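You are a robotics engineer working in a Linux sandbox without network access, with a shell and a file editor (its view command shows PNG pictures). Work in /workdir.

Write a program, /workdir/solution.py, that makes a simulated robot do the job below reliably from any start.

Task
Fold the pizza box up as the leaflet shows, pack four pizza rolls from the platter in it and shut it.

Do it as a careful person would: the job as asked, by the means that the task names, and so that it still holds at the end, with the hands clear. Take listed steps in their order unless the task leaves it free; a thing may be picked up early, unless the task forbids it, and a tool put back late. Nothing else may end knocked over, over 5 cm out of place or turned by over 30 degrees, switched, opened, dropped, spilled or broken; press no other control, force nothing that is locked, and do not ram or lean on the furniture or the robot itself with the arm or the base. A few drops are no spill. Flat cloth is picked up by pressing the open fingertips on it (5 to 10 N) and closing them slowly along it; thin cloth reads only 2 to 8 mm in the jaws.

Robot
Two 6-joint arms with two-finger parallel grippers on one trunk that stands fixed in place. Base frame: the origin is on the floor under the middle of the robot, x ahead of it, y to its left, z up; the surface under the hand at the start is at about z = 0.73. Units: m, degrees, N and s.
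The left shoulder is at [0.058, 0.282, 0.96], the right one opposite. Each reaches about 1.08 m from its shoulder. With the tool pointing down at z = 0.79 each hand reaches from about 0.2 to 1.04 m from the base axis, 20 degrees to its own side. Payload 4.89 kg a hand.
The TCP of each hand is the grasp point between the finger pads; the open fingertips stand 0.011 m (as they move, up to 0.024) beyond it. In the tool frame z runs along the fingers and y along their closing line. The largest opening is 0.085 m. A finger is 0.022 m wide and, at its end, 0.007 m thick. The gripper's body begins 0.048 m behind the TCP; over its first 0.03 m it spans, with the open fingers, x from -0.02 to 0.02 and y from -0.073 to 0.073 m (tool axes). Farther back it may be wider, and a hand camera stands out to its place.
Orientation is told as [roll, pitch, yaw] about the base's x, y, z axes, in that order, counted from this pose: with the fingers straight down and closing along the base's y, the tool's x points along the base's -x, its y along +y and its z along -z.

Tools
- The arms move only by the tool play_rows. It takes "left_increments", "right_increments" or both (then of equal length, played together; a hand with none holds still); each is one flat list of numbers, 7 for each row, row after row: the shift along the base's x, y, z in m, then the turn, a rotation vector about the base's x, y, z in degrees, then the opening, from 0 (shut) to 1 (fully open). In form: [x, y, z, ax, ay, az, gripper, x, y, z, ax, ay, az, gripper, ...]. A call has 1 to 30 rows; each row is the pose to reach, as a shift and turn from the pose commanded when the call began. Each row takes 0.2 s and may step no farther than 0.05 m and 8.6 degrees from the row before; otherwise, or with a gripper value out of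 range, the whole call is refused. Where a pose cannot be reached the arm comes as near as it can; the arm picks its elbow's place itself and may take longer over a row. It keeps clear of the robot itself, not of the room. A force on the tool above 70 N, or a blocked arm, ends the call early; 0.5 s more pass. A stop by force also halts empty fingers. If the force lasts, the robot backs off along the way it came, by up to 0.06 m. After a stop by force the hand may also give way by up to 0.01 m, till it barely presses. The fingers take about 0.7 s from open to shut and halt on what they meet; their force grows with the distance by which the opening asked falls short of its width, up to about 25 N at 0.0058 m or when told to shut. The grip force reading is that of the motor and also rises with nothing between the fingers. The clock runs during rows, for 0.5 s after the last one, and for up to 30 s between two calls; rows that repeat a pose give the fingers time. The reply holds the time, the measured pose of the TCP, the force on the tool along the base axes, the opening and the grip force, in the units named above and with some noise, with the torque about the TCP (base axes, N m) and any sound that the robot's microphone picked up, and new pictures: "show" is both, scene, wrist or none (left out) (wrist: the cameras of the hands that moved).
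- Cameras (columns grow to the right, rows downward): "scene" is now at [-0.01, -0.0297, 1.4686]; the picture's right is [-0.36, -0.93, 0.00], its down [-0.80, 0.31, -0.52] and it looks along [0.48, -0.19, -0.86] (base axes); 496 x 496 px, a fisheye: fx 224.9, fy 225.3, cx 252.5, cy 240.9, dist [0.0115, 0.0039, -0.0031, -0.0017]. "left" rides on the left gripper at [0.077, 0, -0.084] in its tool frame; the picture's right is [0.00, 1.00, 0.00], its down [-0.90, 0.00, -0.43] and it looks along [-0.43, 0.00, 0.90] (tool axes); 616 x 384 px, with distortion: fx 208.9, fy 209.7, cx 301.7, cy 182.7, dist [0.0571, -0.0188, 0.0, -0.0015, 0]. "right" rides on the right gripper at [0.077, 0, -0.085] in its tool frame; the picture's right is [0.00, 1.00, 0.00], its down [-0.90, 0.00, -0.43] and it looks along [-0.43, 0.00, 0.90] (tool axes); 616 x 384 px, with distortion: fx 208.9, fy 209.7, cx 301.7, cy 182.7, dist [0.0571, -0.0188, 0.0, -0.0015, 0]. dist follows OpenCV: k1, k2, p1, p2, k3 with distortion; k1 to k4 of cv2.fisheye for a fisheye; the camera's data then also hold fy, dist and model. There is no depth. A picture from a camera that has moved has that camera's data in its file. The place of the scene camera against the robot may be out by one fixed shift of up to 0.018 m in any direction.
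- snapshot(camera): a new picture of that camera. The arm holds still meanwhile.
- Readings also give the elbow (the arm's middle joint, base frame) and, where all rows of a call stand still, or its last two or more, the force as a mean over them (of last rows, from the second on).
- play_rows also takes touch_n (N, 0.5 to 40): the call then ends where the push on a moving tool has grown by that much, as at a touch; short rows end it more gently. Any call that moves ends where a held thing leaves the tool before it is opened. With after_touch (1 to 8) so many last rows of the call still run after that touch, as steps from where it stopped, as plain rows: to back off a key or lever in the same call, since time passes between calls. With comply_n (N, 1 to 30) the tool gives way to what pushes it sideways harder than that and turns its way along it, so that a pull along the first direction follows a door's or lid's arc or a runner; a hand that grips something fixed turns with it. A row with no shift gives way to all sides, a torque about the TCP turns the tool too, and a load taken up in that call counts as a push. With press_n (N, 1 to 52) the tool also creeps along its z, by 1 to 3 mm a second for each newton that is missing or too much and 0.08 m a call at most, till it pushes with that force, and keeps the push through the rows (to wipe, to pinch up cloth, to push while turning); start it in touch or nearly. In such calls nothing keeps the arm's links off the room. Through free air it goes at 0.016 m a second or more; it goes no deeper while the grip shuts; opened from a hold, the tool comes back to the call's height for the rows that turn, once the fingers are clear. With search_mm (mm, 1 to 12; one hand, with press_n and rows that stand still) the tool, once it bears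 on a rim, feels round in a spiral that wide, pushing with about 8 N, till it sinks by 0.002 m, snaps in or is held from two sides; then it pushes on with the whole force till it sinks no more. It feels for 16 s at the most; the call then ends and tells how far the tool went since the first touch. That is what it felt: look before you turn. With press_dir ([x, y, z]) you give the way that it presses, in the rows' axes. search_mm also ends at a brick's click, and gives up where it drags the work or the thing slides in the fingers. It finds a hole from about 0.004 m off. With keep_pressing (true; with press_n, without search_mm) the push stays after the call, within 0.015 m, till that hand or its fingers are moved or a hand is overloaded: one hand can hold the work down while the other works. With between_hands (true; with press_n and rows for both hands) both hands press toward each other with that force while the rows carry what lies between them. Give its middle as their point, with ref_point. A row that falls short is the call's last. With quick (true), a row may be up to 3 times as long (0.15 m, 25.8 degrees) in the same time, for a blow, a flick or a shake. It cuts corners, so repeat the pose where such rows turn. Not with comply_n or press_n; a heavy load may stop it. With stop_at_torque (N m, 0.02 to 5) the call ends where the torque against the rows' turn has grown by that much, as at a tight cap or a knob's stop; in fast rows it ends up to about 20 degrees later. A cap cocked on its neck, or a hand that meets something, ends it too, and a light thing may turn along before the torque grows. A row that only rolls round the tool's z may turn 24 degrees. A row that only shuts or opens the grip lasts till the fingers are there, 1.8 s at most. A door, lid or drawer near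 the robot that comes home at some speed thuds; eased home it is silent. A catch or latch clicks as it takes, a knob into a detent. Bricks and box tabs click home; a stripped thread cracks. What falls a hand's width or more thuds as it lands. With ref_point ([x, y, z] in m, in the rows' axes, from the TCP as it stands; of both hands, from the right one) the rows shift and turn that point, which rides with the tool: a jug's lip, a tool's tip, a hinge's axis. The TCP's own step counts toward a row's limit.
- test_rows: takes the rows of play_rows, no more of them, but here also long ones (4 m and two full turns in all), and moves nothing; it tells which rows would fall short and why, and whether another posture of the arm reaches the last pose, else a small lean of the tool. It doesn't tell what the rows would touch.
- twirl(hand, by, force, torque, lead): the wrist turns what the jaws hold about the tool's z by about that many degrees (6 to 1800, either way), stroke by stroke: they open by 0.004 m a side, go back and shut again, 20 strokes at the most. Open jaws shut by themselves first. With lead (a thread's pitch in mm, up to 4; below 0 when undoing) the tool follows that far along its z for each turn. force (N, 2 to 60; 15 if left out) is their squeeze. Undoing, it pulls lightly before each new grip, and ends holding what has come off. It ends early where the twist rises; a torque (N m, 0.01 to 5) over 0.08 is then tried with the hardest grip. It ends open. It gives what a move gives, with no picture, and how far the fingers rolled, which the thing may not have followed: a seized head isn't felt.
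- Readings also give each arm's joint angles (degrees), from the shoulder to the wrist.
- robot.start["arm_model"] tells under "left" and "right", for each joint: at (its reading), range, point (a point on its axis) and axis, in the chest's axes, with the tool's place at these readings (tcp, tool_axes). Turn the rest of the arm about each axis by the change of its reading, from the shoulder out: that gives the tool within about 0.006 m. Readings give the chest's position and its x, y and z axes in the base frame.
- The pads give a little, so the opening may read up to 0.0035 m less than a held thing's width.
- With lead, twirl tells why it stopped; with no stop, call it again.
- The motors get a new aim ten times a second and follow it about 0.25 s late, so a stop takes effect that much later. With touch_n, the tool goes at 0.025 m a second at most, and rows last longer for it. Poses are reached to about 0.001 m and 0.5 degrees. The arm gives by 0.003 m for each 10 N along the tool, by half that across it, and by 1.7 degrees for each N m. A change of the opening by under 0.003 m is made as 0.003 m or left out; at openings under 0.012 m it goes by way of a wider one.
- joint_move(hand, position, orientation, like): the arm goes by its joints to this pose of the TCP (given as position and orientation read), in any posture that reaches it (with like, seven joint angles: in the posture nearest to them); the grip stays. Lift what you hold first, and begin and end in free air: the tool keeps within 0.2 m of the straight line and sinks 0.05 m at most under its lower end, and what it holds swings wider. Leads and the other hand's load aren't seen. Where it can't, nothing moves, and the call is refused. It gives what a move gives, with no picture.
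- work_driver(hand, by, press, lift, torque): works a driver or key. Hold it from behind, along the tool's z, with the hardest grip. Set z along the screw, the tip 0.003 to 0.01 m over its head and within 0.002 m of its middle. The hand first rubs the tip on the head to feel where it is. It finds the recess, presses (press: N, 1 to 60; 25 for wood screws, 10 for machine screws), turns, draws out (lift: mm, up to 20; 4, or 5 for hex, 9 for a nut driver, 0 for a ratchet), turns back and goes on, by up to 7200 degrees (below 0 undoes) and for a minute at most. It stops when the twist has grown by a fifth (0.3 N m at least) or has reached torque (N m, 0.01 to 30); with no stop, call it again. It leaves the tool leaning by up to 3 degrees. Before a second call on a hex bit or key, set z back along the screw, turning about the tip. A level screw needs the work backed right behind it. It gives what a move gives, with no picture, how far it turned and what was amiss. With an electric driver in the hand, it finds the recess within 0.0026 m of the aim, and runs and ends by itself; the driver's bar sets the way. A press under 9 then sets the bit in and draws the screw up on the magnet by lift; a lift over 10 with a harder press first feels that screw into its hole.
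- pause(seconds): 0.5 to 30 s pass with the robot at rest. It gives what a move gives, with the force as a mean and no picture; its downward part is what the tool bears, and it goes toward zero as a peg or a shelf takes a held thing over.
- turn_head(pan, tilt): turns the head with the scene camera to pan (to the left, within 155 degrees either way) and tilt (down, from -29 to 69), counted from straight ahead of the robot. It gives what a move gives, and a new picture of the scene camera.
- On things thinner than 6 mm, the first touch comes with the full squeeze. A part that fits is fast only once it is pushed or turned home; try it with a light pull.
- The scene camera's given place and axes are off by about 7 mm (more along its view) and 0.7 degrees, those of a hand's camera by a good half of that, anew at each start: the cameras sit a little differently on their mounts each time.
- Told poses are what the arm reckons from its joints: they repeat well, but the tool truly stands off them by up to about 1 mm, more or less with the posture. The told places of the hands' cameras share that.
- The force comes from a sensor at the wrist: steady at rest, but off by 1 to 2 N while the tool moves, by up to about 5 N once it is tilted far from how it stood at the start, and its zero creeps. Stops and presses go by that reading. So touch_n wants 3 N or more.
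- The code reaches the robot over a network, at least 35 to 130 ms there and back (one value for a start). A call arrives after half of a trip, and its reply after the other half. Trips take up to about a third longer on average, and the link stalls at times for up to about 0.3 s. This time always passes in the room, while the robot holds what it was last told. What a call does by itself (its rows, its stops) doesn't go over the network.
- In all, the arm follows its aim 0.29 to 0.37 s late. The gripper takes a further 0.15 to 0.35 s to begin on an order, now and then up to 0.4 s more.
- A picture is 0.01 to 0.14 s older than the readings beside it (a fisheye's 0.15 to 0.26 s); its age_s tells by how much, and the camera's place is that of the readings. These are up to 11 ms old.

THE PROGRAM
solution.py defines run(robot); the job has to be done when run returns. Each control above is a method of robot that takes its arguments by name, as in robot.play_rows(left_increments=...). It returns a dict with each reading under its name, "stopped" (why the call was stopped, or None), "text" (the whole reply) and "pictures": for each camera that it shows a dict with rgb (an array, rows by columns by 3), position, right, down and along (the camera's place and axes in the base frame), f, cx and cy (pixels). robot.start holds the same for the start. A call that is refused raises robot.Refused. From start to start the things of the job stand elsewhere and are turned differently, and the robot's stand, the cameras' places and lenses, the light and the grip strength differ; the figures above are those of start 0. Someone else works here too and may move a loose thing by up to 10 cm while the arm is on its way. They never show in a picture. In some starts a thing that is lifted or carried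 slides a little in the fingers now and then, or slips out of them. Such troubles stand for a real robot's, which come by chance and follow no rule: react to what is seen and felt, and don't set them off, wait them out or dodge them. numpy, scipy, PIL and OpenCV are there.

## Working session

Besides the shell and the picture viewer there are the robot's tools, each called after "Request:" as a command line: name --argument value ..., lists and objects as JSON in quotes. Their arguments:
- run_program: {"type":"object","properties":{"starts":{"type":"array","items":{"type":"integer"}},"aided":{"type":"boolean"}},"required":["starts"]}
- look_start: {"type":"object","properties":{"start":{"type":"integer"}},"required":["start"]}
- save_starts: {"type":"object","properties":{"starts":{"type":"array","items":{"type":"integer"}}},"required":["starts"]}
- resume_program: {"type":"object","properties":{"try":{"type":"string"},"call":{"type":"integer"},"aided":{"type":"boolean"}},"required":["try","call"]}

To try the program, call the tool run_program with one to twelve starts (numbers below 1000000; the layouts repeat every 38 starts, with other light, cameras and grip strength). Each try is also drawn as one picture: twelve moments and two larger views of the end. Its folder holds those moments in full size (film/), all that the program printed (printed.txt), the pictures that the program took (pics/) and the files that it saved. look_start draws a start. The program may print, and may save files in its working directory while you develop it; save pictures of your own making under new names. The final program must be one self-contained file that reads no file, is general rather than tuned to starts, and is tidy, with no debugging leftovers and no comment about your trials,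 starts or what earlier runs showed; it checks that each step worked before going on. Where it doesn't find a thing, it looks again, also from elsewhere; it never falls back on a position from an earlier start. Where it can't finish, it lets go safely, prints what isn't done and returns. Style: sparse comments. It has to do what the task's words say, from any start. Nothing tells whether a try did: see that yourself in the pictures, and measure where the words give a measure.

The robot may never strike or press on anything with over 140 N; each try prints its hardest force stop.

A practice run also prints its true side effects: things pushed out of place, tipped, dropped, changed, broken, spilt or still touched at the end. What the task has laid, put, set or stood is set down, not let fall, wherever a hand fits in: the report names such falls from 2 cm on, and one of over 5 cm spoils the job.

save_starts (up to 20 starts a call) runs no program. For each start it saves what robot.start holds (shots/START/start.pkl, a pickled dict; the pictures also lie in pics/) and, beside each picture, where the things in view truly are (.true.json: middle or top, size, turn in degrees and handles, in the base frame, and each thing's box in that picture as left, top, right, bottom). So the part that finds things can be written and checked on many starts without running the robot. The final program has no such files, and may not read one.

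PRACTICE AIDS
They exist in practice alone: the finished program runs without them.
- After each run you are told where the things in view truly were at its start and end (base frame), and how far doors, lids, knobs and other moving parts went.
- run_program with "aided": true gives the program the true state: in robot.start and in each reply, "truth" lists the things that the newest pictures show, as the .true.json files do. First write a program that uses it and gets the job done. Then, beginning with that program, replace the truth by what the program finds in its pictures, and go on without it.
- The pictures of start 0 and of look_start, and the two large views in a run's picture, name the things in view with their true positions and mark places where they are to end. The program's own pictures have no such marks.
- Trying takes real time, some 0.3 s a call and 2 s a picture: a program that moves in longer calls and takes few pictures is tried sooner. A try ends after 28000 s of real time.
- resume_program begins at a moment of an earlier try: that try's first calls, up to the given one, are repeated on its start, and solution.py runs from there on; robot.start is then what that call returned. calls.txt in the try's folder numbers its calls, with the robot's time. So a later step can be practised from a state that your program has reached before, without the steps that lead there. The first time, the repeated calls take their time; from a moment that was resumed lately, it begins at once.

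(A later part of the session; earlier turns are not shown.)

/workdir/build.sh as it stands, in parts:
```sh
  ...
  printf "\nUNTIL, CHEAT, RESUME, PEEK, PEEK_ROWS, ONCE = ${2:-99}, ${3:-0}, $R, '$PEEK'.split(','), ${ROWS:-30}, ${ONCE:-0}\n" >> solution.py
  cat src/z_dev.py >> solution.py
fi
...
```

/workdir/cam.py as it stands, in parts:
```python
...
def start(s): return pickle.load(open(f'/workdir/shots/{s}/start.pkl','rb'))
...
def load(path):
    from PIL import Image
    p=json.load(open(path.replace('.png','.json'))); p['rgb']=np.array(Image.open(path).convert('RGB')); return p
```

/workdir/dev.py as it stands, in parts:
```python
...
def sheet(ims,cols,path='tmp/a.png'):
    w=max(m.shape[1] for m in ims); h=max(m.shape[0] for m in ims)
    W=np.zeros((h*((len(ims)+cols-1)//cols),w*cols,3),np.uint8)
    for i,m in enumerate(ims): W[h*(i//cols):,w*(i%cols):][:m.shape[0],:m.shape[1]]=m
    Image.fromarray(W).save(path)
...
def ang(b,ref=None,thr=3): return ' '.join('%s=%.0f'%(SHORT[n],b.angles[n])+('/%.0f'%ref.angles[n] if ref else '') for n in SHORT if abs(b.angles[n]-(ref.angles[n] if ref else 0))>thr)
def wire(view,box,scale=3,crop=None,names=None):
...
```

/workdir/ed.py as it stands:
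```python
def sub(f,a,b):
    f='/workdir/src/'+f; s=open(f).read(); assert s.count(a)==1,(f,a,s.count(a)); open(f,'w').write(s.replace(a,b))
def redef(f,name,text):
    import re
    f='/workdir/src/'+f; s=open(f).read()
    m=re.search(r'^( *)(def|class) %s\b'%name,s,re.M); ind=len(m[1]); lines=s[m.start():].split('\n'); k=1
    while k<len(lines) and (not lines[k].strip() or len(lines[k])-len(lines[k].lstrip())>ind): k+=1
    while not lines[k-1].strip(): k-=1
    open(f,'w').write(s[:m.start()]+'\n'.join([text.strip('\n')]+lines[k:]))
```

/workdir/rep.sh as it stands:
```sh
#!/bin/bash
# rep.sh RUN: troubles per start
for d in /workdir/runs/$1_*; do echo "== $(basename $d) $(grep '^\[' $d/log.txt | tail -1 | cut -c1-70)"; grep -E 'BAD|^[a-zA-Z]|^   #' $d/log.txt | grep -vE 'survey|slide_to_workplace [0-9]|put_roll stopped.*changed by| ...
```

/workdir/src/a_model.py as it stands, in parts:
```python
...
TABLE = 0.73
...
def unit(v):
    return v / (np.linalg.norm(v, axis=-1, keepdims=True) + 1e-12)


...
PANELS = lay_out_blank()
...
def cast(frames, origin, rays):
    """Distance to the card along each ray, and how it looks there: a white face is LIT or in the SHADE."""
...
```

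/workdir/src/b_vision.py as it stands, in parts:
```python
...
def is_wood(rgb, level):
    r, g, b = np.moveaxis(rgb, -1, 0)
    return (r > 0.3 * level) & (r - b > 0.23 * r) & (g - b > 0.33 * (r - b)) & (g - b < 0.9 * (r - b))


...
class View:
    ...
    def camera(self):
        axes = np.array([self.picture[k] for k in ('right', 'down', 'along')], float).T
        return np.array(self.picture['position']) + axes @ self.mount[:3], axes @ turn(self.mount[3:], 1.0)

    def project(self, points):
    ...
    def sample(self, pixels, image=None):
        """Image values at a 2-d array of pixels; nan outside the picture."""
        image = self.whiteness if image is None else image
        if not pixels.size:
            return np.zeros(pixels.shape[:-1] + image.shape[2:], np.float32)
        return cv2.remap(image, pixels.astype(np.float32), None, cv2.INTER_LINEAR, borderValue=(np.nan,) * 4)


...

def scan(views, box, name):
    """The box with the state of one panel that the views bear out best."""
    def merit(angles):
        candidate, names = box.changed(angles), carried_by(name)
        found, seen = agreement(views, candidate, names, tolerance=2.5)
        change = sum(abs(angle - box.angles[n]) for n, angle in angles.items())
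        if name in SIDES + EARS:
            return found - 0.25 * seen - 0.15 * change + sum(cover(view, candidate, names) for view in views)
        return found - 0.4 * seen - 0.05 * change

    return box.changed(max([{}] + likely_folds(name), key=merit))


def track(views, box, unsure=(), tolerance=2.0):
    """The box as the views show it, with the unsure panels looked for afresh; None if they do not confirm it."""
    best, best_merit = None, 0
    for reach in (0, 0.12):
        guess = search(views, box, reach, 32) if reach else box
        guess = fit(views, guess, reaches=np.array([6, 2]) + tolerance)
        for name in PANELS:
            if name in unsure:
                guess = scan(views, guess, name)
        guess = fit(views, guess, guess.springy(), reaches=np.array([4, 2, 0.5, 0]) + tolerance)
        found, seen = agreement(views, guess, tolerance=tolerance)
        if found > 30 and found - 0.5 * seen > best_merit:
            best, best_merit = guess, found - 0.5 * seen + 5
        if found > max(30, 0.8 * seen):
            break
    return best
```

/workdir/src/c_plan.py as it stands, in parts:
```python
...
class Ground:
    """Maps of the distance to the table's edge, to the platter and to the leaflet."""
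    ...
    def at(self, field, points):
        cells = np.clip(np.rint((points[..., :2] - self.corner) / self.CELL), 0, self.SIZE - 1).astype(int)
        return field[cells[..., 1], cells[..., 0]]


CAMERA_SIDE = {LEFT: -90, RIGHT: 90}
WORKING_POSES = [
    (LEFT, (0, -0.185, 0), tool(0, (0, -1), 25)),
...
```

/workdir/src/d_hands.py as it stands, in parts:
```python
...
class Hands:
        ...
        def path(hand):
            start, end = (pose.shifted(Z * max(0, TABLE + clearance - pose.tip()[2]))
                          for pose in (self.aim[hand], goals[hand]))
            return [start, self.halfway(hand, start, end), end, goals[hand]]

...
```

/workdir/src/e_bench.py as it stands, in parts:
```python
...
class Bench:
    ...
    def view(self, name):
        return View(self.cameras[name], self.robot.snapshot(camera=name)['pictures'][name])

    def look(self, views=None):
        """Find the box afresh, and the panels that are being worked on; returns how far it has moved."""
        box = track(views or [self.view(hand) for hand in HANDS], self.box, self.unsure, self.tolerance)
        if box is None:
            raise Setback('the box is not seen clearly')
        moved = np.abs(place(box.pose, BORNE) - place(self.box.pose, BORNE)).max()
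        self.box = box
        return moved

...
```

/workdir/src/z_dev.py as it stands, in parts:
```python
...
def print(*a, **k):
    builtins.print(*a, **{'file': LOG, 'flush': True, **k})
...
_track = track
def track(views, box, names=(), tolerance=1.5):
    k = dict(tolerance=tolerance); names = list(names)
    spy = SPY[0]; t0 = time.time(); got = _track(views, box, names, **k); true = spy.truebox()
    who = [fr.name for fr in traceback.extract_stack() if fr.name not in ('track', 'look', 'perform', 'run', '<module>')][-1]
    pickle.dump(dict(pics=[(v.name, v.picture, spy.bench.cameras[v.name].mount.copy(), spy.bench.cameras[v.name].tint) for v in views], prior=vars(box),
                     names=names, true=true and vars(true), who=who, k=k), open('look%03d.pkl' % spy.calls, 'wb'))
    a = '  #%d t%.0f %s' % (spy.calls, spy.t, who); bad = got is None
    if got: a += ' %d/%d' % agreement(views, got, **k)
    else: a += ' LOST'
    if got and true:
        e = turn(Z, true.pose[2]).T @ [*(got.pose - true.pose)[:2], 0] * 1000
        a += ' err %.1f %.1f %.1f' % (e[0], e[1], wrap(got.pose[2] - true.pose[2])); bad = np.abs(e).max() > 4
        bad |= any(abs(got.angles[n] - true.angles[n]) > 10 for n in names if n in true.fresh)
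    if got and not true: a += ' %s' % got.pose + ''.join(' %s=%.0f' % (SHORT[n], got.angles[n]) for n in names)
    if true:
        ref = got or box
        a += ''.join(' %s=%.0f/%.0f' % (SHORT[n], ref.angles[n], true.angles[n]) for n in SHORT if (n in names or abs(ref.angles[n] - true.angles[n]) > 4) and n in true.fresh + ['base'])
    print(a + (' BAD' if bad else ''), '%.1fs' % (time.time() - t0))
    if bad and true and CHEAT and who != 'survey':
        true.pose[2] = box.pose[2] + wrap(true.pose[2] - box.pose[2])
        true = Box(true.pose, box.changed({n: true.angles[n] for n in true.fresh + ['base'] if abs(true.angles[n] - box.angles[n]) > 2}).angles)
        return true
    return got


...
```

```bash
cd /workdir && ./rep.sh 048 && cat runs/048_start2/log.txt | cut -c1-170
```

```text
== 048_start2 [5] #76 t151 fold in the left front ear [  0.66   -0.12  146.873]
   #85 travel.travel left hand out of reach, approached as far as the arm can: row 5 (row 5: joint 3 at its end (1 is at the should
fold in the left front ear: a hand cannot reach its place
   #86 withdraw.back_off left hand out of reach, approached as far as the arm can: row 2 (row 2: joint 3 at its end (1 is at the should
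   #90 withdraw.travel left hand out of reach, approached as far as the arm can: row 1 (row 1: joint 3 at its end (1 is at the should
   #98 travel.travel left hand out of reach, approached as far as the arm can: row 5 (row 5: joint 3 at its end (1 is at the should
fold in the left front ear: a hand cannot reach its place
   #99 withdraw.back_off left hand out of reach, approached as far as the arm can: row 2 (row 2: joint 3 at its end (1 is at the should
   #103 withdraw.travel left hand out of reach, approached as far as the arm can: row 1 (row 1: joint 3 at its end (1 is at the should
   #111 travel.travel left hand out of reach, approached as far as the arm can: row 5 (row 5: joint 3 at its end (1 is at the should
fold in the left front ear: a hand cannot reach its place
   #112 withdraw.back_off left hand out of reach, approached as far as the arm can: row 2 (row 2: joint 3 at its end (1 is at the should
   #116 withdraw.travel left hand out of reach, approached as far as the arm can: row 1 (row 1: joint 3 at its end (1 is at the should
   #124 travel.travel left hand out of reach, approached as far as the arm can: row 5 (row 5: joint 3 at its end (1 is at the should
fold in the left front ear: a hand cannot reach its place
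   #125 withdraw.back_off left hand out of reach, approached as far as the arm can: row 2 (row 2: joint 3 at its end (1 is at the should
   #129 withdraw.travel left hand out of reach, approached as far as the arm can: row 1 (row 1: joint 3 at its end (1 is at the should
Not done: fold in the left front ear
== 048_start22 [6] #125 t230 fold in the right front ear [   0.437    0.137 -170.489]
raise the right side: the card slipped off the finger
  #89 t160 inspect 91/119 err -0.5 -1.0 -0.1 RBE=-19/-13 RFE=-12/-14 RS=51/87 BAD 1.7s
   #127 fold_ear left hand out of reach, approached as far as the arm can: row 1 (row 1: the arm would meet the robot's body; s
fold in the right front ear: a hand cannot reach its place
   #141 fold_ear left hand out of reach, approached as far as the arm can: row 1 (row 1: the arm would meet the robot's body; s
fold in the right front ear: a hand cannot reach its place
   #155 fold_ear left hand out of reach, approached as far as the arm can: row 1 (row 1: the arm would meet the robot's body; s
fold in the right front ear: a hand cannot reach its place
   #169 fold_ear left hand out of reach, approached as far as the arm can: row 1 (row 1: the arm would meet the robot's body; s
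fold in the right front ear: a hand cannot reach its place
Not done: fold in the right front ear
== 048_start31 [5] #95 t174 fold in the left front ear [  0.661  -0.156 148.406]
   #104 travel.travel left hand out of reach, approached as far as the arm can: row 4 (row 4: joint 3 at its end (1 is at the should
fold in the left front ear: a hand cannot reach its place
   #105 withdraw.back_off left hand out of reach, approached as far as the arm can: row 2 (row 2: joint 3 at its end (1 is at the should
   #109 withdraw.travel left hand out of reach, approached as far as the arm can: row 1 (row 1: joint 3 at its end (1 is at the should
   #117 travel.travel left hand out of reach, approached as far as the arm can: row 4 (row 4: joint 3 at its end (1 is at the should
fold in the left front ear: a hand cannot reach its place
   #118 withdraw.back_off left hand out of reach, approached as far as the arm can: row 2 (row 2: joint 3 at its end (1 is at the should
   #122 withdraw.travel left hand out of reach, approached as far as the arm can: row 1 (row 1: joint 3 at its end (1 is at the should
   #130 travel.travel left hand out of reach, approached as far as the arm can: row 4 (row 4: joint 3 at its end (1 is at the should
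fold in the left front ear: a hand cannot reach its place
   #131 withdraw.back_off left hand out of reach, approached as far as the arm can: row 2 (row 2: joint 3 at its end (1 is at the should
   #135 withdraw.travel left hand out of reach, approached as far as the arm can: row 1 (row 1: joint 3 at its end (1 is at the should
   #143 travel.travel left hand out of reach, approached as far as the arm can: row 4 (row 4: joint 3 at its end (1 is at the should
fold in the left front ear: a hand cannot reach its place
   #144 withdraw.back_off left hand out of reach, approached as far as the arm can: row 2 (row 2: joint 3 at its end (1 is at the should
   #148 withdraw.travel left hand out of reach, approached as far as the arm can: row 1 (row 1: joint 3 at its end (1 is at the should
Not done: fold in the left front ear
== 048_start5 [9] #131 t267 raise the back wall [   0.471    0.108 -179.889]
  #103 t199 inspect 129/135 err 1.4 0.1 0.3 RFE=99/89 BAD 0.4s
raise the back wall: the flap is not between the fingers
raise the back wall: the flap is not between the fingers
raise the back wall: the flap is not between the fingers
raise the back wall: the flap is not between the fingers
Not done: raise the back wall
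[0] #0 t0 place the blank 
  #4 t8 survey 546/548 err 4.7 -1.5 -0.1 BAD 0.2s
  #7 t13 slide_to_workplace 190/191 err 3.3 -3.3 0.1 0.2s
  #13 t25 slide_to_workplace 175/194 err 2.4 -3.5 -0.0 0.2s
[1] #25 t38 raise the left side [  0.659  -0.119 147.052]
  #28 t42 hold 293/295 err -0.5 -0.8 -0.1 0.2s
  #32 t47 hold 194/195 err -0.5 -0.8 -0.0 0.2s
  #45 t80 inspect 145/149 err -0.6 -0.8 0.2 LBE=-12/-12 LFE=-13/-12 LS=87/86 0.6s
[2] #45 t80 raise the right side [  0.659  -0.119 146.868]
  #58 t113 inspect 114/119 err -0.9 -0.9 0.0 RBE=-17/-17 RFE=-19/-17 RS=87/88 0.6s
[3] #58 t113 fold in the left back ear [  0.66  -0.12 146.98]
  #67 t132 inspect 106/112 err -1.2 -0.8 -0.1 LBE=88/88 0.3s
[4] #67 t132 fold in the right back ear [  0.661  -0.12  146.882]
  #76 t151 inspect 114/122 err -1.1 -0.4 -0.1 RBE=87/88 0.4s
[5] #76 t151 fold in the left front ear [  0.66   -0.12  146.873]
  #80 t156 hold 213/223 err -0.7 -0.7 0.2 0.2s
  #84 t161 hold 179/187 err -0.4 -0.4 0.1 0.1s
   #85 travel.travel left hand out of reach, approached as far as the arm can: row 5 (row 5: joint 3 at its end (1 is at the should
fold in the left front ear: a hand cannot reach its place
   #86 withdraw.back_off left hand out of reach, approached as far as the arm can: row 2 (row 2: joint 3 at its end (1 is at the should
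   #90 withdraw.travel left hand out of reach, approached as far as the arm can: row 1 (row 1: joint 3 at its end (1 is at the should
  #93 t176 hold 226/235 err -0.4 -0.9 0.1 0.2s
  #97 t180 hold 194/201 err 0.1 -0.7 0.0 0.2s
   #98 travel.travel left hand out of reach, approached as far as the arm can: row 5 (row 5: joint 3 at its end (1 is at the should
fold in the left front ear: a hand cannot reach its place
   #99 withdraw.back_off left hand out of reach, approached as far as the arm can: row 2 (row 2: joint 3 at its end (1 is at the should
   #103 withdraw.travel left hand out of reach, approached as far as the arm can: row 1 (row 1: joint 3 at its end (1 is at the should
  #106 t194 hold 226/234 err -0.4 -1.0 0.2 0.2s
  #110 t199 hold 196/202 err -0.3 -1.0 0.1 0.2s
   #111 travel.travel left hand out of reach, approached as far as the arm can: row 5 (row 5: joint 3 at its end (1 is at the should
fold in the left front ear: a hand cannot reach its place
   #112 withdraw.back_off left hand out of reach, approached as far as the arm can: row 2 (row 2: joint 3 at its end (1 is at the should
   #116 withdraw.travel left hand out of reach, approached as far as the arm can: row 1 (row 1: joint 3 at its end (1 is at the should
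  #119 t213 hold 216/226 err -0.4 -0.7 0.0 0.2s
  #123 t217 hold 185/192 err -0.2 -0.8 0.0 0.2s
   #124 travel.travel left hand out of reach, approached as far as the arm can: row 5 (row 5: joint 3 at its end (1 is at the should
fold in the left front ear: a hand cannot reach its place
   #125 withdraw.back_off left hand out of reach, approached as far as the arm can: row 2 (row 2: joint 3 at its end (1 is at the should
   #129 withdraw.travel left hand out of reach, approached as far as the arm can: row 1 (row 1: joint 3 at its end (1 is at the should
Not done: fold in the left front ear
```

```bash
cd /workdir && cat runs/048_start5/log.txt | cut -c1-170; cat mv.sh
```

```text
[0] #0 t0 place the blank 
  #4 t7 survey 527/557 err -2.8 2.1 -0.2 0.3s
  #7 t12 slide_to_workplace 205/235 err -0.4 -0.0 0.2 0.2s
  #13 t22 slide_to_workplace 186/193 err -1.0 5.8 0.2 BAD 0.2s
[1] #25 t36 raise the left side [   0.472    0.105 -180.907]
  #28 t39 hold 326/326 err 1.3 1.0 0.1 0.1s
  #32 t44 hold 213/223 err 1.3 0.8 0.2 0.1s
  #45 t77 inspect 183/186 err 1.5 0.5 -0.0 LBE=-12/-13 LFE=-12/-13 LS=87/86 0.7s
[2] #45 t77 raise the right side [   0.472    0.105 -181.134]
  #58 t109 inspect 140/140 err 1.2 0.6 -0.0 RBE=-14/-14 RFE=-12/-14 RS=87/87 0.8s
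[3] #58 t109 fold in the left back ear [   0.472    0.105 -181.005]
  #67 t129 inspect 124/132 err 1.1 0.7 -0.2 LBE=86/88 0.2s
[4] #67 t129 fold in the right back ear [   0.472    0.105 -181.144]
  #76 t147 inspect 113/120 err 1.1 1.1 -0.1 RBE=88/88 0.4s
[5] #76 t147 fold in the left front ear [   0.472    0.104 -181.091]
  #81 t154 hold 204/211 err 1.0 0.9 0.1 0.2s
  #85 t159 hold 161/171 err 1.0 1.2 0.2 0.2s
  #94 t180 inspect 152/159 err 1.1 1.1 0.2 LFE=86/88 0.3s
[6] #94 t180 fold in the right front ear [   0.47     0.105 -180.402]
  #103 t199 inspect 129/135 err 1.4 0.1 0.3 RFE=99/89 BAD 0.4s
[7] #103 t199 raise the front wall [   0.472    0.106 -180.643]
  #119 t240 raise_front 105/127 err 2.2 0.9 0.5 LFE=92/88 IW=19/2 FW=42/48 0.8s
[8] #119 t240 roll the front wall over [   0.47     0.106 -179.784]
   #128 roll_over.grip heard: click, click
  #131 t267 roll_over 104/113 err 1.7 -0.0 0.4 FW=90/90 0.5s
[9] #131 t267 raise the back wall [   0.471    0.108 -179.889]
  #135 t273 hold 187/195 err 1.6 1.2 0.1 0.1s
  #139 t278 hold 95/110 err 0.7 -1.0 -0.1 0.1s
raise the back wall: the flap is not between the fingers
  #160 t323 hold 174/183 err 1.8 1.1 0.1 FL=3/1 0.3s
  #164 t328 hold 94/107 err 1.4 -1.1 0.1 FL=3/1 0.3s
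raise the back wall: the flap is not between the fingers
  #185 t372 hold 179/186 err 1.4 1.2 0.0 FL=4/1 0.3s
  #189 t377 hold 93/109 err 0.9 -1.3 -0.1 FL=4/1 0.2s
raise the back wall: the flap is not between the fingers
  #210 t421 hold 186/193 err 1.8 0.8 0.0 FL=4/1 0.3s
  #214 t426 hold 99/113 err 1.0 -1.0 -0.1 FL=4/1 0.3s
raise the back wall: the flap is not between the fingers
Not done: raise the back wall
#!/bin/bash
# mv.sh [L|R|B] [from] [to] [run]: moves of the last run
d=$(ls -d /workdir/runs/${4}* | tail -1)
awk -v a=${2:-0} -v b=${3:-9999} '{n=substr($1,2)+0} n>=a&&n<=b' $d/moves.txt | sed -E 's/ stopped in row ([0-9]+).*held thing.*/ HT\1/; s/^(#[0-9]+ t[0-9]+) [a-z_]+\./\1 /' | { if [ "$1" = L ]; then sed -E 's/ R\([^)]*\) F\([^)]*\) g[0-9.]+//'; elif [ "$1" = R ]; then sed -E 's/ L\([^)]*\) F\([^)]*\) g[0-9.]+//'; else cat; fi; }
```

```bash
cd /workdir && ./mv.sh B 131 152 048_start5; ./mv.sh B 55 89 048_start22 | cut -c1-220
```

```text
#132 t269 let_go L(0.4 -90.3 119.3) F(-0.2 0.0 0.0) g49.5 R(3.5 36.2 26.6) F(-0.2 -0.5 0.5) g30.0 HT5
#133 t273 travel L(0.0 -30.0 89.4) F(1.6 0.5 0.3) g39.8 R(0.3 280.0 120.1) F(-0.2 -0.7 0.5) g49.9
#136 t277 hold L(0.0 -29.6 12.4) F(0.8 0.3 0.3) g39.8 R(-2.1 277.7 120.0) F(-0.3 -0.7 0.6) g49.9
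#137 t278 press L(-0.3 -29.5 6.7) F(5.5 0.5 29.9) g41.7 R(-1.7 277.9 120.2) F(-0.8 -1.1 0.4) g49.9
#140 t283 travel L(0.4 -27.3 6.6) F(4.6 2.2 39.0) g42.1 R(0.3 340.2 66.9) F(-0.1 -0.2 0.8) g49.9
#141 t284 press L(0.9 -27.3 6.5) F(3.5 -7.3 38.7) g42.5 R(0.2 340.0 67.0) F(-0.3 -0.4 0.7) g49.9
#142 t286 prise L(0.9 -27.2 6.5) F(3.4 -7.2 38.7) g42.5 R(0.2 339.7 8.5) F(0.0 -0.4 0.2) g49.9
#143 t288 prise L(0.9 -27.2 6.5) F(3.4 -7.3 38.7) g42.5 R(-0.2 339.5 0.8) F(0.4 0.2 5.2) g49.9
#144 t290 prise L(0.9 -27.2 6.5) F(3.7 -7.8 38.4) g42.5 R(-0.5 333.6 0.7) F(-1.2 19.7 1.8) g52.3
#145 t293 prise L(0.9 -27.2 6.5) F(3.7 -7.8 38.5) g42.5 R(-0.6 334.1 12.5) F(-1.8 2.1 -0.1) g49.9 HT6
#146 t295 prise L(0.9 -29.3 6.1) F(4.7 -14.1 38.0) g42.9 R(-1.4 327.5 44.5) F(0.4 28.2 4.3) g53.4
#147 t297 prise L(0.8 -29.3 6.0) F(4.9 -13.2 38.8) g42.9 R(0.4 342.3 42.4) F(-1.4 -1.0 0.7) g49.5
#148 t301 bend L(0.8 -29.1 6.1) F(3.8 -13.9 39.0) g42.1 R(0.3 285.6 31.9) F(-0.5 0.3 0.4) g49.5
#149 t303 wait L(0.8 -29.0 6.1) F(3.8 -13.9 39.3) g42.1 R(0.3 285.7 31.9) F(-0.4 0.3 0.4) g49.5
#150 t306 raise_back L(0.8 -28.8 6.1) F(3.7 -13.1 39.0) g42.1 R(0.2 314.2 23.1) F(-0.3 -0.3 0.1) g0.0
#151 t308 grip L(0.8 -28.8 6.1) F(3.7 -12.9 39.2) g42.1 R(0.7 314.2 25.0) F(-0.1 0.2 0.0) g40.2
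#152 t310 back_off L(0.8 -28.5 6.0) F(3.6 -12.4 39.0) g42.1 R(0.4 314.3 85.1) F(-0.2 -0.3 0.0) g40.2
#55 t91 travel L(-2.6 -34.1 6.0) F(4.3 -1.9 39.0) g42.0 R(119.1 44.8 66.4) F(-0.1 0.1 0.1) g50.0
#56 t93 press L(-0.8 -34.1 5.9) F(0.5 2.3 38.8) g42.4 R(119.0 44.8 66.5) F(0.1 0.1 0.3) g50.0
#57 t95 prise L(-0.7 -34.2 5.8) F(0.6 2.0 38.5) g42.4 R(120.7 45.2 8.9) F(-0.1 0.1 0.5) g50.0
#58 t96 prise L(-0.7 -34.2 5.8) F(0.3 2.1 38.5) g42.4 R(119.5 44.9 1.3) F(-0.2 0.5 4.6) g50.4
#59 t100 prise L(-1.2 -35.1 5.6) F(-0.3 0.1 38.0) g42.4 R(108.1 45.3 1.4) F(5.9 1.4 4.1) g51.2
#60 t102 prise L(-1.7 -35.3 5.5) F(-0.4 -1.4 38.7) g42.8 R(106.9 45.7 12.7) F(3.5 -0.1 -1.4) g50.8 HT6
#61 t104 prise L(-1.7 -35.3 5.5) F(-0.2 -1.5 38.7) g42.8 R(89.6 45.3 45.0) F(0.1 -0.2 -0.7) g50.0
#62 t106 prise L(-1.7 -35.3 5.5) F(-0.8 -1.5 38.5) g42.8 R(121.9 45.3 47.6) F(-0.5 0.1 -0.3) g50.0
#63 t108 grip L(-1.7 -35.3 5.5) F(-0.4 -1.6 38.6) g42.8 R(123.7 45.2 50.1) F(-0.5 -0.2 -0.8) g62.0
#64 t109 back_off L(-1.7 -35.3 5.5) F(-0.5 -1.5 38.4) g42.8 R(153.0 45.4 102.4) F(-0.4 0.3 -0.9) g62.0
#65 t111 let_go L(2.3 -35.4 29.7) F(-0.6 -1.0 -1.0) g40.0 R(152.5 45.2 102.0) F(-0.5 0.3 -0.8) g62.0 HT5
#66 t113 grip L(2.3 -36.1 31.7) F(-0.5 -0.7 -0.6) g52.0 R(152.6 45.2 102.1) F(-0.3 0.0 -1.0) g62.0
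#67 t114 back_off L(3.0 -56.5 88.2) F(-0.7 -1.1 -0.8) g52.0 R(152.7 45.2 102.1) F(-0.2 0.5 -0.8) g62.0
#68 t118 travel L(-0.1 -79.5 270.3) F(-0.1 -0.1 -0.7) g52.0 R(-0.0 180.1 269.6) F(0.1 0.2 -0.2) g50.0
#69 t121 travel L(0.5 -35.4 90.3) F(-0.5 -0.9 0.0) g40.0 R(0.2 134.8 120.4) F(-0.1 0.5 0.5) g50.0
#72 t124 hold L(-0.2 -35.0 11.3) F(-0.9 -1.0 0.0) g40.0 R(4.2 135.4 120.6) F(-0.3 0.3 0.7) g50.0
#73 t126 press L(-0.4 -35.1 5.9) F(0.7 -0.3 27.7) g40.4 R(4.7 135.4 120.8) F(-0.5 0.8 0.1) g50.0
#76 t129 travel L(-0.7 -34.9 6.0) F(2.5 -3.1 40.5) g42.4 R(120.3 45.1 67.0) F(-0.1 0.2 0.7) g50.0
#77 t130 press L(0.9 -35.1 6.1) F(-1.2 3.0 37.6) g42.0 R(120.3 45.1 67.0) F(-0.0 0.4 0.5) g50.0
#78 t132 prise L(0.9 -35.1 6.0) F(-1.0 2.6 38.1) g42.0 R(120.0 45.0 8.7) F(-0.3 0.0 0.4) g50.0
#79 t134 prise L(1.0 -35.2 6.0) F(-1.0 3.0 38.1) g42.0 R(119.4 45.2 1.2) F(0.1 0.4 5.6) g50.4
#80 t136 prise L(0.9 -35.2 6.0) F(-0.5 2.5 40.9) g42.4 R(111.1 44.8 0.8) F(12.1 -0.5 3.4) g51.6
#81 t139 prise L(0.4 -35.6 5.9) F(-0.3 1.6 40.2) g42.4 R(110.3 45.6 10.1) F(2.4 -0.6 -1.4) g49.2 HT6
#82 t141 prise L(-0.0 -35.6 6.0) F(-1.4 0.4 40.6) g42.4 R(95.5 45.2 49.3) F(12.4 2.5 4.4) g53.2
#83 t142 prise L(-0.1 -35.6 6.0) F(-0.8 0.6 41.2) g42.4 R(122.1 45.3 48.4) F(-0.3 0.5 -0.7) g50.4
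#84 t147 bend L(-0.0 -35.7 6.0) F(-1.3 0.7 40.5) g42.8 R(27.4 44.2 25.6) F(5.9 -0.2 16.8) g52.8
#85 t155 wait L(-0.1 -35.7 6.0) F(-1.2 0.6 40.3) g42.8 R(26.8 44.4 23.9) F(4.1 -0.6 12.7) g52.4
#86 t157 fold L(-0.1 -35.7 6.0) F(-1.0 0.1 40.9) g42.8 R(86.4 45.2 82.4) F(0.5 0.1 -0.6) g50.8
#87 t160 travel L(-0.1 -35.7 6.0) F(-0.5 0.4 40.8) g42.8 R(-1.5 75.2 120.2) F(0.3 -0.1 0.1) g50.4
```

```bash
cd /workdir && cat t3.py dev.py ed.py; ls runs | tail -30
```

```text
from dev import *
import time,sys
ims=[]
for s in map(int,sys.argv[1:]):
    st=cam.start(s); T=cam.truth(s); tp=truepose(T)
    arms={h:Arm(st,h) for h in (LEFT,RIGHT)}
    if not ims:
        for h in arms:
            a=arms[h]; print(vars(a), a.posture(np.array(st[h+'_position']),tool(180)),st[h+'_joint angles'])
    C={k:Camera(k) for k in st['pictures']}
    for k,p in st['pictures'].items(): C[k].balance(p,Box(tp))
    V={k:View(C[k],p) for k,p in st['pictures'].items()}
    f=fit([V['left'],V['right']],Box(tp),mounts=[V['left'].mount,V['right'].mount])
    t=time.time(); g=Ground(V.values(),f); t1=time.time()-t
    p,gain=choose_workplace(f,g,arms)
    m=[arms[h].margin(place(p,np.array(tip)-.02*ax[:,2]),turn(Z,p[2])@ax) for h,tip,ax in WORKING_POSES]
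    print(s,f.pose.round(3),p.round(3),'gain %.1f cost %.1f'%(gain**.5*1000,awkwardness(p[None],g,arms)[0]**.5*1000),np.int32(np.array(m)*1000),np.int32(g.at(g.table,place(p,BORNE))*1000),int(g.at(g.leaflet,place(p,WRIST_ROOM)).min()*1000),'%.1f %.1f'%(t1,time.time()-t))
    cells=grid(np.arange(300),np.arange(300)).reshape(300,300,2)[...,::-1]; im=np.nan_to_num(V["scene"].sample(V["scene"].project(np.dstack([g.corner+cells*g.CELL,np.full((300,300),TABLE)])),V["scene"].rgb)).clip(0,255).astype(np.uint8); im[abs(g.table)<.006]=(255,0,255); im[g.platter<0]=(0,80,255); im[g.leaflet<0]=(200,200,255)
    for pose,c in ((f.pose,(255,255,255)),(p,(0,255,0))):
        for q in PANELS.values(): cv2.polylines(im,[np.int32((place(pose,q.corners)[:,:2]-g.corner)/g.CELL)],True,c)
    l=T.get('pizza box leaflet')
    if l: cv2.polylines(im,[np.int32((place((*l['centre'][:2],l['yaw']),[(-.21,-.097,0),(.21,-.097,0),(.21,.097,0),(-.21,.097,0)])[:,:2]-g.corner)/g.CELL)],True,(255,0,0))
    for a in arms.values(): cv2.circle(im,tuple(np.int32((a.base[:2]-g.corner)/g.CELL).tolist()),5,(255,255,0),-1)
    im=np.ascontiguousarray(im.transpose(1,0,2)[::-1,::-1]); cv2.putText(im,str(s),(3,15),0,.5,(255,255,0)); ims.append(im)
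sheet([cv2.resize(m,(230,230),interpolation=cv2.INTER_AREA) for m in ims],8)
# dev helpers: loads the src parts as one module
import glob, numpy as np, cv2, json, pickle
from PIL import Image
src=''.join(open(f).read() for f in sorted(glob.glob('/workdir/src/[a-y]_*.py')))
exec(compile(src,'src','exec'))
np.set_printoptions(precision=4,suppress=True,linewidth=200)
import cam
def overlay(view,box,scale=2,reach=3):
    im=cv2.resize(view.picture['rgb'],None,fx=scale,fy=scale,interpolation=cv2.INTER_CUBIC)
    o=Outline(view,box); m=o.match(reach)
    for p,d,s in zip(o.pixels,m,o.seen):
        c=(0,200,0) if abs(d)<1.2 else (255,0,0) if s else (80,80,255)
        cv2.circle(im,tuple(int(x) for x in ((p+.5)*scale-.5)*16),int(16*1.3),c,-1,cv2.LINE_AA,4)
    return im if view.name=='scene' else im[::-1,::-1]
def sheet(ims,cols,path='tmp/a.png'):
    w=max(m.shape[1] for m in ims); h=max(m.shape[0] for m in ims)
    W=np.zeros((h*((len(ims)+cols-1)//cols),w*cols,3),np.uint8)
    for i,m in enumerate(ims): W[h*(i//cols):,w*(i%cols):][:m.shape[0],:m.shape[1]]=m
    Image.fromarray(W).save(path)
def truepose(T):
    b=T['pizza box']; yaw=b['yaw']
    K={'back wall':(0,.0915),'front wall':(0,-.0915),'left side':(-.0865,0),'right side':(.0865,0),'lid':(0,.1425),'lid flap':(0,.3155)}
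    A=[(0,0)];Bq=[b['centre'][:2]]
    for k,v in K.items():
        if 'pizza box '+k in T and abs(T['pizza box '+k]['pivot'][2]-.7315)<.002: A.append(v); Bq.append(T['pizza box '+k]['pivot'][:2])
    A=np.array(A,float);Bq=np.array(Bq)
    if len(A)>2:
        a=(A-A.mean(0))@[1,1j]; c=(Bq-Bq.mean(0))@[1,1j]; y2=np.degrees(np.angle((c*a.conj()).sum()))
        yaw+=np.clip(wrap(y2-yaw),-.5,.5)
    o=(Bq-A@turn(Z,yaw)[:2,:2].T).mean(0)
    return np.array([o[0],o[1],yaw])
SHORT=dict(zip(['back',('ear',-1,1),('ear',1,1),('ear',-1,-1),('ear',1,-1),'lid',('wing',-1),('wing',1),('side',-1),('side',1),'flap','inner','top','front','base'],'BW LBE RBE LFE RFE LID LW RW LS RS FL IW WT FW TILT'.split()))
LONG={v:k for k,v in SHORT.items()}
def load(f):
    if not f.endswith('pkl'):
        r,n=f.split('/'); f=glob.glob('/workdir/runs/%s_*/look%03d.pkl'%(r,int(n)))[0]
    d=pickle.load(open(f,'rb')); views=[]
    for name,pic,mount,tint in d['pics']:
        c=Camera(name); c.mount=mount; c.tint=tint; views.append(View(c,pic))
    mk=lambda b:b and Box(b['pose'],b['angles'])
    d['views']=views; d['fresh']=d['true'] and d['true'].get('fresh'); d['prior']=mk(d['prior']); d['true']=mk(d['true']); return d
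def ang(b,ref=None,thr=3): return ' '.join('%s=%.0f'%(SHORT[n],b.angles[n])+('/%.0f'%ref.angles[n] if ref else '') for n in SHORT if abs(b.angles[n]-(ref.angles[n] if ref else 0))>thr)
def wire(view,box,scale=3,crop=None,names=None):
    im=cv2.resize(view.picture['rgb'],None,fx=scale,fy=scale,interpolation=cv2.INTER_CUBIC); fr=box.frames(); o=view.camera()[0]
    for n in names or PANELS:
        R,s=fr[n]; c=PANELS[n].corners
        for dz,col in ((0,(255,0,0)),(CARD,(0,160,255))):
            pts=np.concatenate([np.linspace(a,b,12) for a,b in zip(c,np.roll(c,-1,0))])+[0,0,dz]
            p=view.project(pts@R.T+s)
            cv2.polylines(im,[np.int32(((p+.5)*scale-.5)*16)],True,col,1,cv2.LINE_AA,4)
    im=im if view.name=='scene' else im[::-1,::-1]
    return im if crop is None else im[crop[1]*scale:crop[3]*scale,crop[0]*scale:crop[2]*scale]
def sub(f,a,b):
    f='/workdir/src/'+f; s=open(f).read(); assert s.count(a)==1,(f,a,s.count(a)); open(f,'w').write(s.replace(a,b))
def redef(f,name,text):
    import re
    f='/workdir/src/'+f; s=open(f).read()
    m=re.search(r'^( *)(def|class) %s\b'%name,s,re.M); ind=len(m[1]); lines=s[m.start():].split('\n'); k=1
    while k<len(lines) and (not lines[k].strip() or len(lines[k])-len(lines[k].lstrip())>ind): k+=1
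    while not lines[k-1].strip(): k-=1
    open(f,'w').write(s[:m.start()]+'\n'.join([text.strip('\n')]+lines[k:]))
030_start25
031_start25
032_start25
033_start25
034_start25
035_start25
036_start25
037_start25
038_start25
039_start25
040_start25
041_start25
042_start0
043_start0
044_start0
045_start13
045_start2
045_start22
045_start31
046_start22
047_start13
047_start18
047_start2
047_start22
047_start31
047_start5
048_start2
048_start22
048_start31
048_start5
```

```bash
cd /workdir
python3 - <<'E'
import pickle,numpy as np
np.set_printoptions(precision=4,suppress=True)
st=pickle.load(open('shots/0/start.pkl','rb'))
for h in ('left','right'):
    m=st['arm_model'][h]
    for k in m: print(h,k,np.array(m[k]).tolist())
E
grep -h "meet" runs/0*/log.txt runs/0*/printed.txt runs/0*/moves.txt 2>/dev/null | cut -c1-260 | sort | uniq | head -20; cat cam.py | head -40
```

```text
left at [0.87, 4.38, 0.0, 108.89, 113.3, 89.97, 0.86]
left range [[-170.0, 170.0], [-95.0, 112.0], [0.0, 0.0], [2.0, 164.0], [-66.0, 273.0], [-170.0, 170.0], [-175.0, 175.0]]
left point [[0.06, 0.42, 0.0], [0.0579, 0.282, 0.0], [0.0579, 0.282, 0.0], [0.0923, 0.4125, 0.4238], [0.4524, 0.407, 0.2689], [0.4505, 0.28, 0.2689], [0.5505, 0.2785, 0.1689]]
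left axis [[0.0, 0.0, -1.0], [0.0152, 0.9999, 0.0], [0.0, 0.0, 0.0], [0.0152, 0.9999, 0.0], [-0.0152, -0.9999, 0.0], [0.9999, -0.0152, 0.0005], [-0.0005, 0.0005, 1.0]]
left slides [False, False, False, False, False, False, False]
left tcp [0.5506, 0.2784, 0.0269]
left tool_axes [[-1.0, 0.0002, -0.0005], [0.0002, 1.0, -0.0005], [0.0005, -0.0005, -1.0]]
right at [7.86, 9.17, 0.0, 99.27, 108.45, 90.01, 7.89]
right range [[-170.0, 170.0], [-95.0, 112.0], [0.0, 0.0], [2.0, 164.0], [-66.0, 273.0], [-170.0, 170.0], [-175.0, 175.0]]
right point [[0.06, -0.42, 0.0], [0.0411, -0.2833, 0.0], [0.0411, -0.2833, 0.0], [0.1261, -0.4038, 0.4196], [0.4945, -0.353, 0.2955], [0.4771, -0.2272, 0.2955], [0.5762, -0.2135, 0.1956]]
right axis [[0.0, 0.0, 1.0], [-0.1367, 0.9906, 0.0], [0.0, 0.0, 0.0], [-0.1367, 0.9906, 0.0], [0.1367, -0.9906, 0.0], [-0.9906, -0.1367, -0.0001], [0.0001, -0.0002, -1.0]]
right slides [False, False, False, False, False, False, False]
right tcp [0.5762, -0.2135, 0.0535]
right tool_axes [[-1.0, 0.0006, -0.0001], [0.0006, 1.0, -0.0002], [0.0001, -0.0002, -1.0]]
   #11 set_up.slide_to_workplace left hand out of reach, approached as far as the arm can: row 2 (row 2: the arm would meet the robot's body; s
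   #127 fold_ear left hand out of reach, approached as far as the arm can: row 1 (row 1: the arm would meet the robot's body; s
   #141 fold_ear left hand out of reach, approached as far as the arm can: row 1 (row 1: the arm would meet the robot's body; s
   #155 fold_ear left hand out of reach, approached as far as the arm can: row 1 (row 1: the arm would meet the robot's body; s
   #169 fold_ear left hand out of reach, approached as far as the arm can: row 1 (row 1: the arm would meet the robot's body; s
   #242 raise_lid right hand out of reach, approached as far as the arm can: row 15 (row 15: the arm would meet the other arm; s
   #243 withdraw.let_go left hand out of reach, approached as far as the arm can: row 1 (row 1: the arm would meet the other arm; shor
  SHORT left 0.013 [-15.5, -0.1, 0.0, 159.6, 159.5, 90.2, -113.4] ["left hand out of reach, approached as far as the arm can: row 3 (row 3: the arm would meet the robot's body; short by 0.013 m and 0.0 degrees)"]
  SHORT left 0.028 [-15.6, -0.2, 0.0, 159.7, 159.5, 90.2, -113.4] ["left hand out of reach, approached as far as the arm can: row 2 (row 2: the arm would meet the robot's body; short by 0.003 m and 0.0 degrees)"]
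#11 t23 set_up.slide_to_workplace L(98.3 -158.9 2.5) F(-1.6 0.4 3.8) g0.0 R(-124.7 158.8 0.4) F(-0.0 -0.2 0.1) g0.0 left hand out of reach, approached as far as the arm can: row 2 (row 2: the arm would meet the robot's body; s
#127 t234 fold_ear L(151.9 -128.7 69.9) F(-0.0 -0.3 -0.2) g70.0 R(-1.4 34.8 5.8) F(4.2 2.2 39.2) g43.6 left hand out of reach, approached as far as the arm can: row 1 (row 1: the arm would meet the robot's body; s
#141 t256 fold_ear L(151.9 -129.2 70.2) F(-0.3 -0.9 0.4) g70.0 R(-1.1 35.5 6.3) F(4.3 3.5 40.2) g42.4 left hand out of reach, approached as far as the arm can: row 1 (row 1: the arm would meet the robot's body; s
#155 t277 fold_ear L(151.8 -128.9 68.6) F(0.0 -1.0 -0.5) g70.0 R(-1.7 34.8 6.6) F(4.6 3.5 40.6) g42.8 left hand out of reach, approached as far as the arm can: row 1 (row 1: the arm would meet the robot's body; s
#169 t299 fold_ear L(151.1 -128.7 70.4) F(-0.2 -0.8 0.1) g70.0 R(-1.4 35.0 6.5) F(6.8 1.5 38.8) g42.4 left hand out of reach, approached as far as the arm can: row 1 (row 1: the arm would meet the robot's body; s
#242 t466 raise_lid L(-2.6 -39.7 6.2) F(6.5 1.3 35.6) g42.4 R(0.2 -37.8 196.5) F(-0.2 0.3 -0.7) g85.2 right hand out of reach, approached as far as the arm can: row 15 (row 15: the arm would meet the other arm; s
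#243 t467 withdraw.let_go L(-2.6 -39.7 6.2) F(6.6 1.3 35.4) g42.4 R(0.1 -37.7 196.6) F(-0.1 -0.2 -1.1) g85.2 left hand out of reach, approached as far as the arm can: row 1 (row 1: the arm would meet the other arm; shor
import numpy as np, cv2, pickle, json
def project(p, P):
    P=np.atleast_2d(P)-np.array(p['position'])
    X=np.stack([P@np.array(p['right']),P@np.array(p['down']),P@np.array(p['along'])],-1)
    d=np.array(p['dist'])
    if p['model']=='fisheye':
        r=np.hypot(X[...,0],X[...,1])+1e-12; th=np.arctan2(r,X[...,2])
        t=th*(1+d[0]*th**2+d[1]*th**4+d[2]*th**6+d[3]*th**8)
        x=X[...,0]*t/r; y=X[...,1]*t/r
    else:
        z=np.maximum(X[...,2],1e-6); a=X[...,0]/z; b=X[...,1]/z; r2=np.minimum(a*a+b*b,4.0)
        k=1+d[0]*r2+d[1]*r2**2+d[4]*r2**3
        x=a*k+2*d[2]*a*b+d[3]*(r2+2*a*a); y=b*k+d[2]*(r2+2*b*b)+2*d[3]*a*b
    return np.stack([p['cx']+p['f']*x,p['cy']+p['fy']*y],-1)
def ortho(p,c,yaw,w,h,res,z=0.733):
    a=np.radians(yaw); u=np.array([np.cos(a),np.sin(a),0]); v=np.array([-np.sin(a),np.cos(a),0])
    X,Y=np.meshgrid((np.arange(int(w/res))-int(w/res)/2)*res,-(np.arange(int(h/res))-int(h/res)/2)*res)
    P=np.array([c[0],c[1],z])+X[...,None]*u+Y[...,None]*v
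    q=project(p,P).astype(np.float32)
    return cv2.remap(p['rgb'],q[...,0],q[...,1],cv2.INTER_CUBIC)
def start(s): return pickle.load(open(f'/workdir/shots/{s}/start.pkl','rb'))
def truth(s):
    seen={}
    for c in ['scene','left','right']:
        for t in json.load(open(f'/workdir/shots/{s}/pics/000_{c}.true.json'))['things']:
            seen[t['name'] if t['name']!='pizza roll' else 'roll%s'%t['centre']]=t
    return seen
def load(path):
    from PIL import Image
    p=json.load(open(path.replace('.png','.json'))); p['rgb']=np.array(Image.open(path).convert('RGB')); return p
```

```bash
cd /workdir && python3 - <<'E'
from dev import *
d=load('runs/048_start22/look089.pkl')
print(d['names'],ang(d['prior']),'|',ang(d['true']))
g=track(d['views'],d['prior'],d['names'],2.0); print(ang(g,d['true']))
sheet([wire(v,g,2) for v in d['views']],1)
E
```

```text
[('side', 1), ('ear', 1, 1), ('ear', 1, -1)] LBE=-11 RBE=-12 LFE=-12 RFE=-12 LS=86 RS=88 | LBE=-12 RBE=-13 LFE=-12 RFE=-14 LS=86 RS=87
RBE=-19/-13 RS=51/87
```

View /workdir/tmp/a.png

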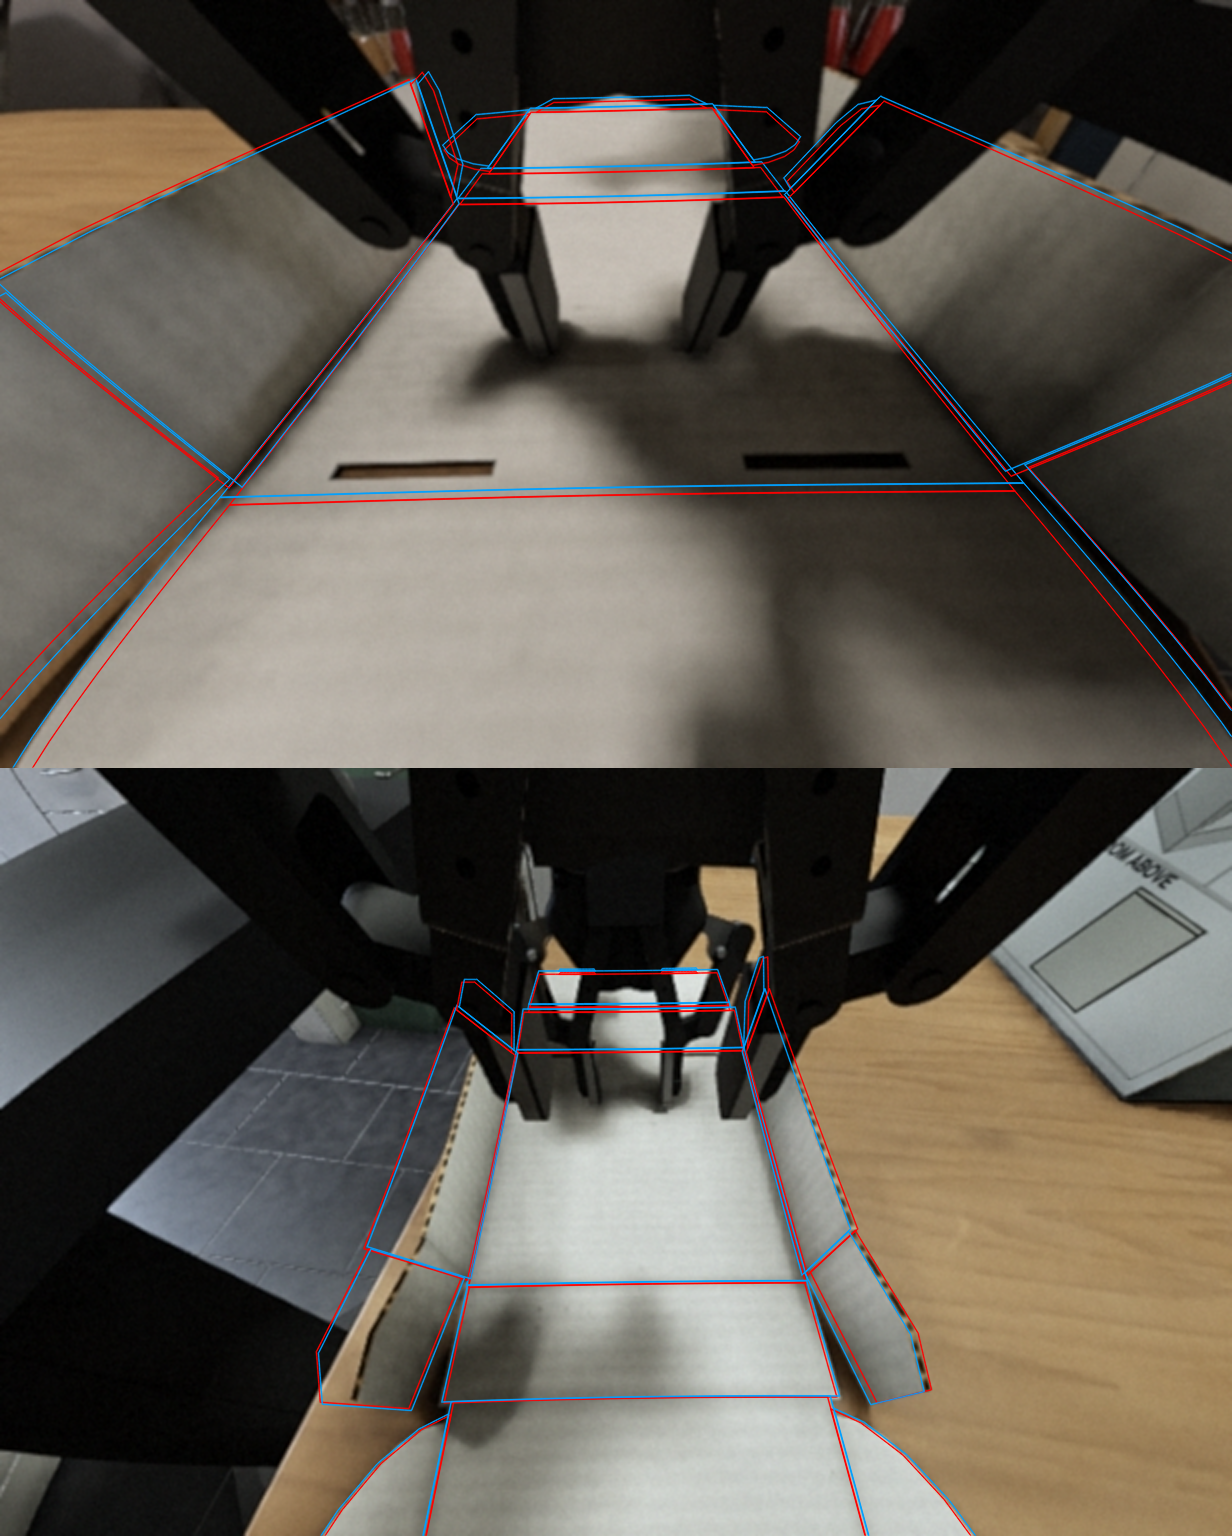

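```bash
cd /workdir && python3 - <<'E'
from ed import *
redef('b_vision.py','cover','''
def cover(view, box, names, ground):
    """White minus wood where the named panels would be the only card in front of the bare table."""
    frames, origin = box.frames(), view.camera()[0]
    points = np.vstack([PANELS[name].face @ frames[name][0].T + frames[name][1] for name in names])
    normals = np.vstack([np.tile(frames[name][0][:, 2], (len(PANELS[name].face), 1)) for name in names])
    rays, pixels = unit(points - origin), view.project(points)[None]
    alone = np.isinf(cast({name: frame for name, frame in frames.items() if name not in names}, origin, rays)[0])
    bare = ground.bare(origin + rays * (TABLE - origin[2]) / np.minimum(rays[:, 2:], -0.01))
    evidence = 1.0 * (view.sample(pixels)[0] > 0.6) * bare - is_wood(view.sample(pixels, view.rgb)[0], view.level)
    return (evidence * np.abs((rays * normals).sum(1)))[alone].sum()
''')
sub('b_vision.py','def scan(views, box, name):','def scan(views, box, name, ground):')
sub('b_vision.py','cover(view, candidate, names) for','cover(view, candidate, names, ground) for')
sub('b_vision.py','def track(views, box, unsure=(), tolerance=2.0):','def track(views, box, unsure, tolerance, ground=None):')
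sub('b_vision.py','scan(views, guess, name)','scan(views, guess, name, ground)')
sub('c_plan.py','''        return field[cells[..., 1], cells[..., 0]]
''','''        return field[cells[..., 1], cells[..., 0]]

    def bare(self, points):
        return self.at(np.minimum(self.table, np.minimum(self.platter, self.leaflet)), points) > 0.015
''')
sub('e_bench.py','self.box, self.unsure, self.tolerance)','self.box, self.unsure, self.tolerance, self.ground)')
sub('z_dev.py','def track(views, box, names=(), tolerance=1.5):','def track(views, box, names=(), tolerance=1.5, ground=None):')
sub('z_dev.py','got = _track(views, box, names, **k)','got = _track(views, box, names, ground=ground, **k)')
E
cat >> dev.py <<'E'
def ground_of(f):
    import os
    g=Ground.__new__(Ground); g.__dict__.update(pickle.load(open(sorted(glob.glob(os.path.dirname(f)+'/state*.pkl'))[0],'rb'))['ground']); return g
E
cat ev.py
```

```text
# ev.py glob...: offline check of track() on saved looks
from dev import *
import sys,time
for pat in sys.argv[1:]:
  r,_,n=pat.partition('/')
  for f in sorted(glob.glob('runs/%s_*/look%s.pkl'%(r,n or '*'))):
    d=load(f); t=d['true']; p=d['prior']; names=set(d['names'])
    if int(r)<=41:
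        names={'front' if n in('top','inner') else 'back' if n=='lid' else n for n in names}
        if p.angles['front']==90: p=p.changed(LATCHED)
        for n in SIDES:
            if n in names: p=p.changed({('ear',n[1],s):-12 for s in (-1,1) if p.angles['ear',n[1],s]==0})
        if r=='041' and 156<=int(f[-7:-4])<=191: names.add('base'); p=p.changed({'back':0,'lid':0,'base':5})
        if r=='041' and int(f[-7:-4])==156: p=p.changed({'flap':86,'back':4,'base':0});names.discard('base')
    if int(r)>41 and d['fresh']: t=t.changed({n:p.angles[n] for n in PANELS if n not in d['fresh']+['base']})
    t0=time.time(); k=dict(tolerance=5 if d['who'] in ('survey','slide_to_workplace') else 2)
    g=track(d['views'],p,names,**k); a='%s/%s %s %s'%(f[5:8],f[-7:-4],d['who'],[SHORT[n] for n in names])
    if g is None: print(a,'LOST'); continue
    if t:
        e=turn(Z,t.pose[2]).T@[*(g.pose-t.pose)[:2],0]*1000; a+=' err %.1f %.1f %.1f '%(e[0],e[1],wrap(g.pose[2]-t.pose[2]))
    print(a,'%d/%d'%agreement(d['views'],g,tolerance=k.get('tolerance',1.5)),ang(g,t,4),'%.1fs'%(time.time()-t0))
```

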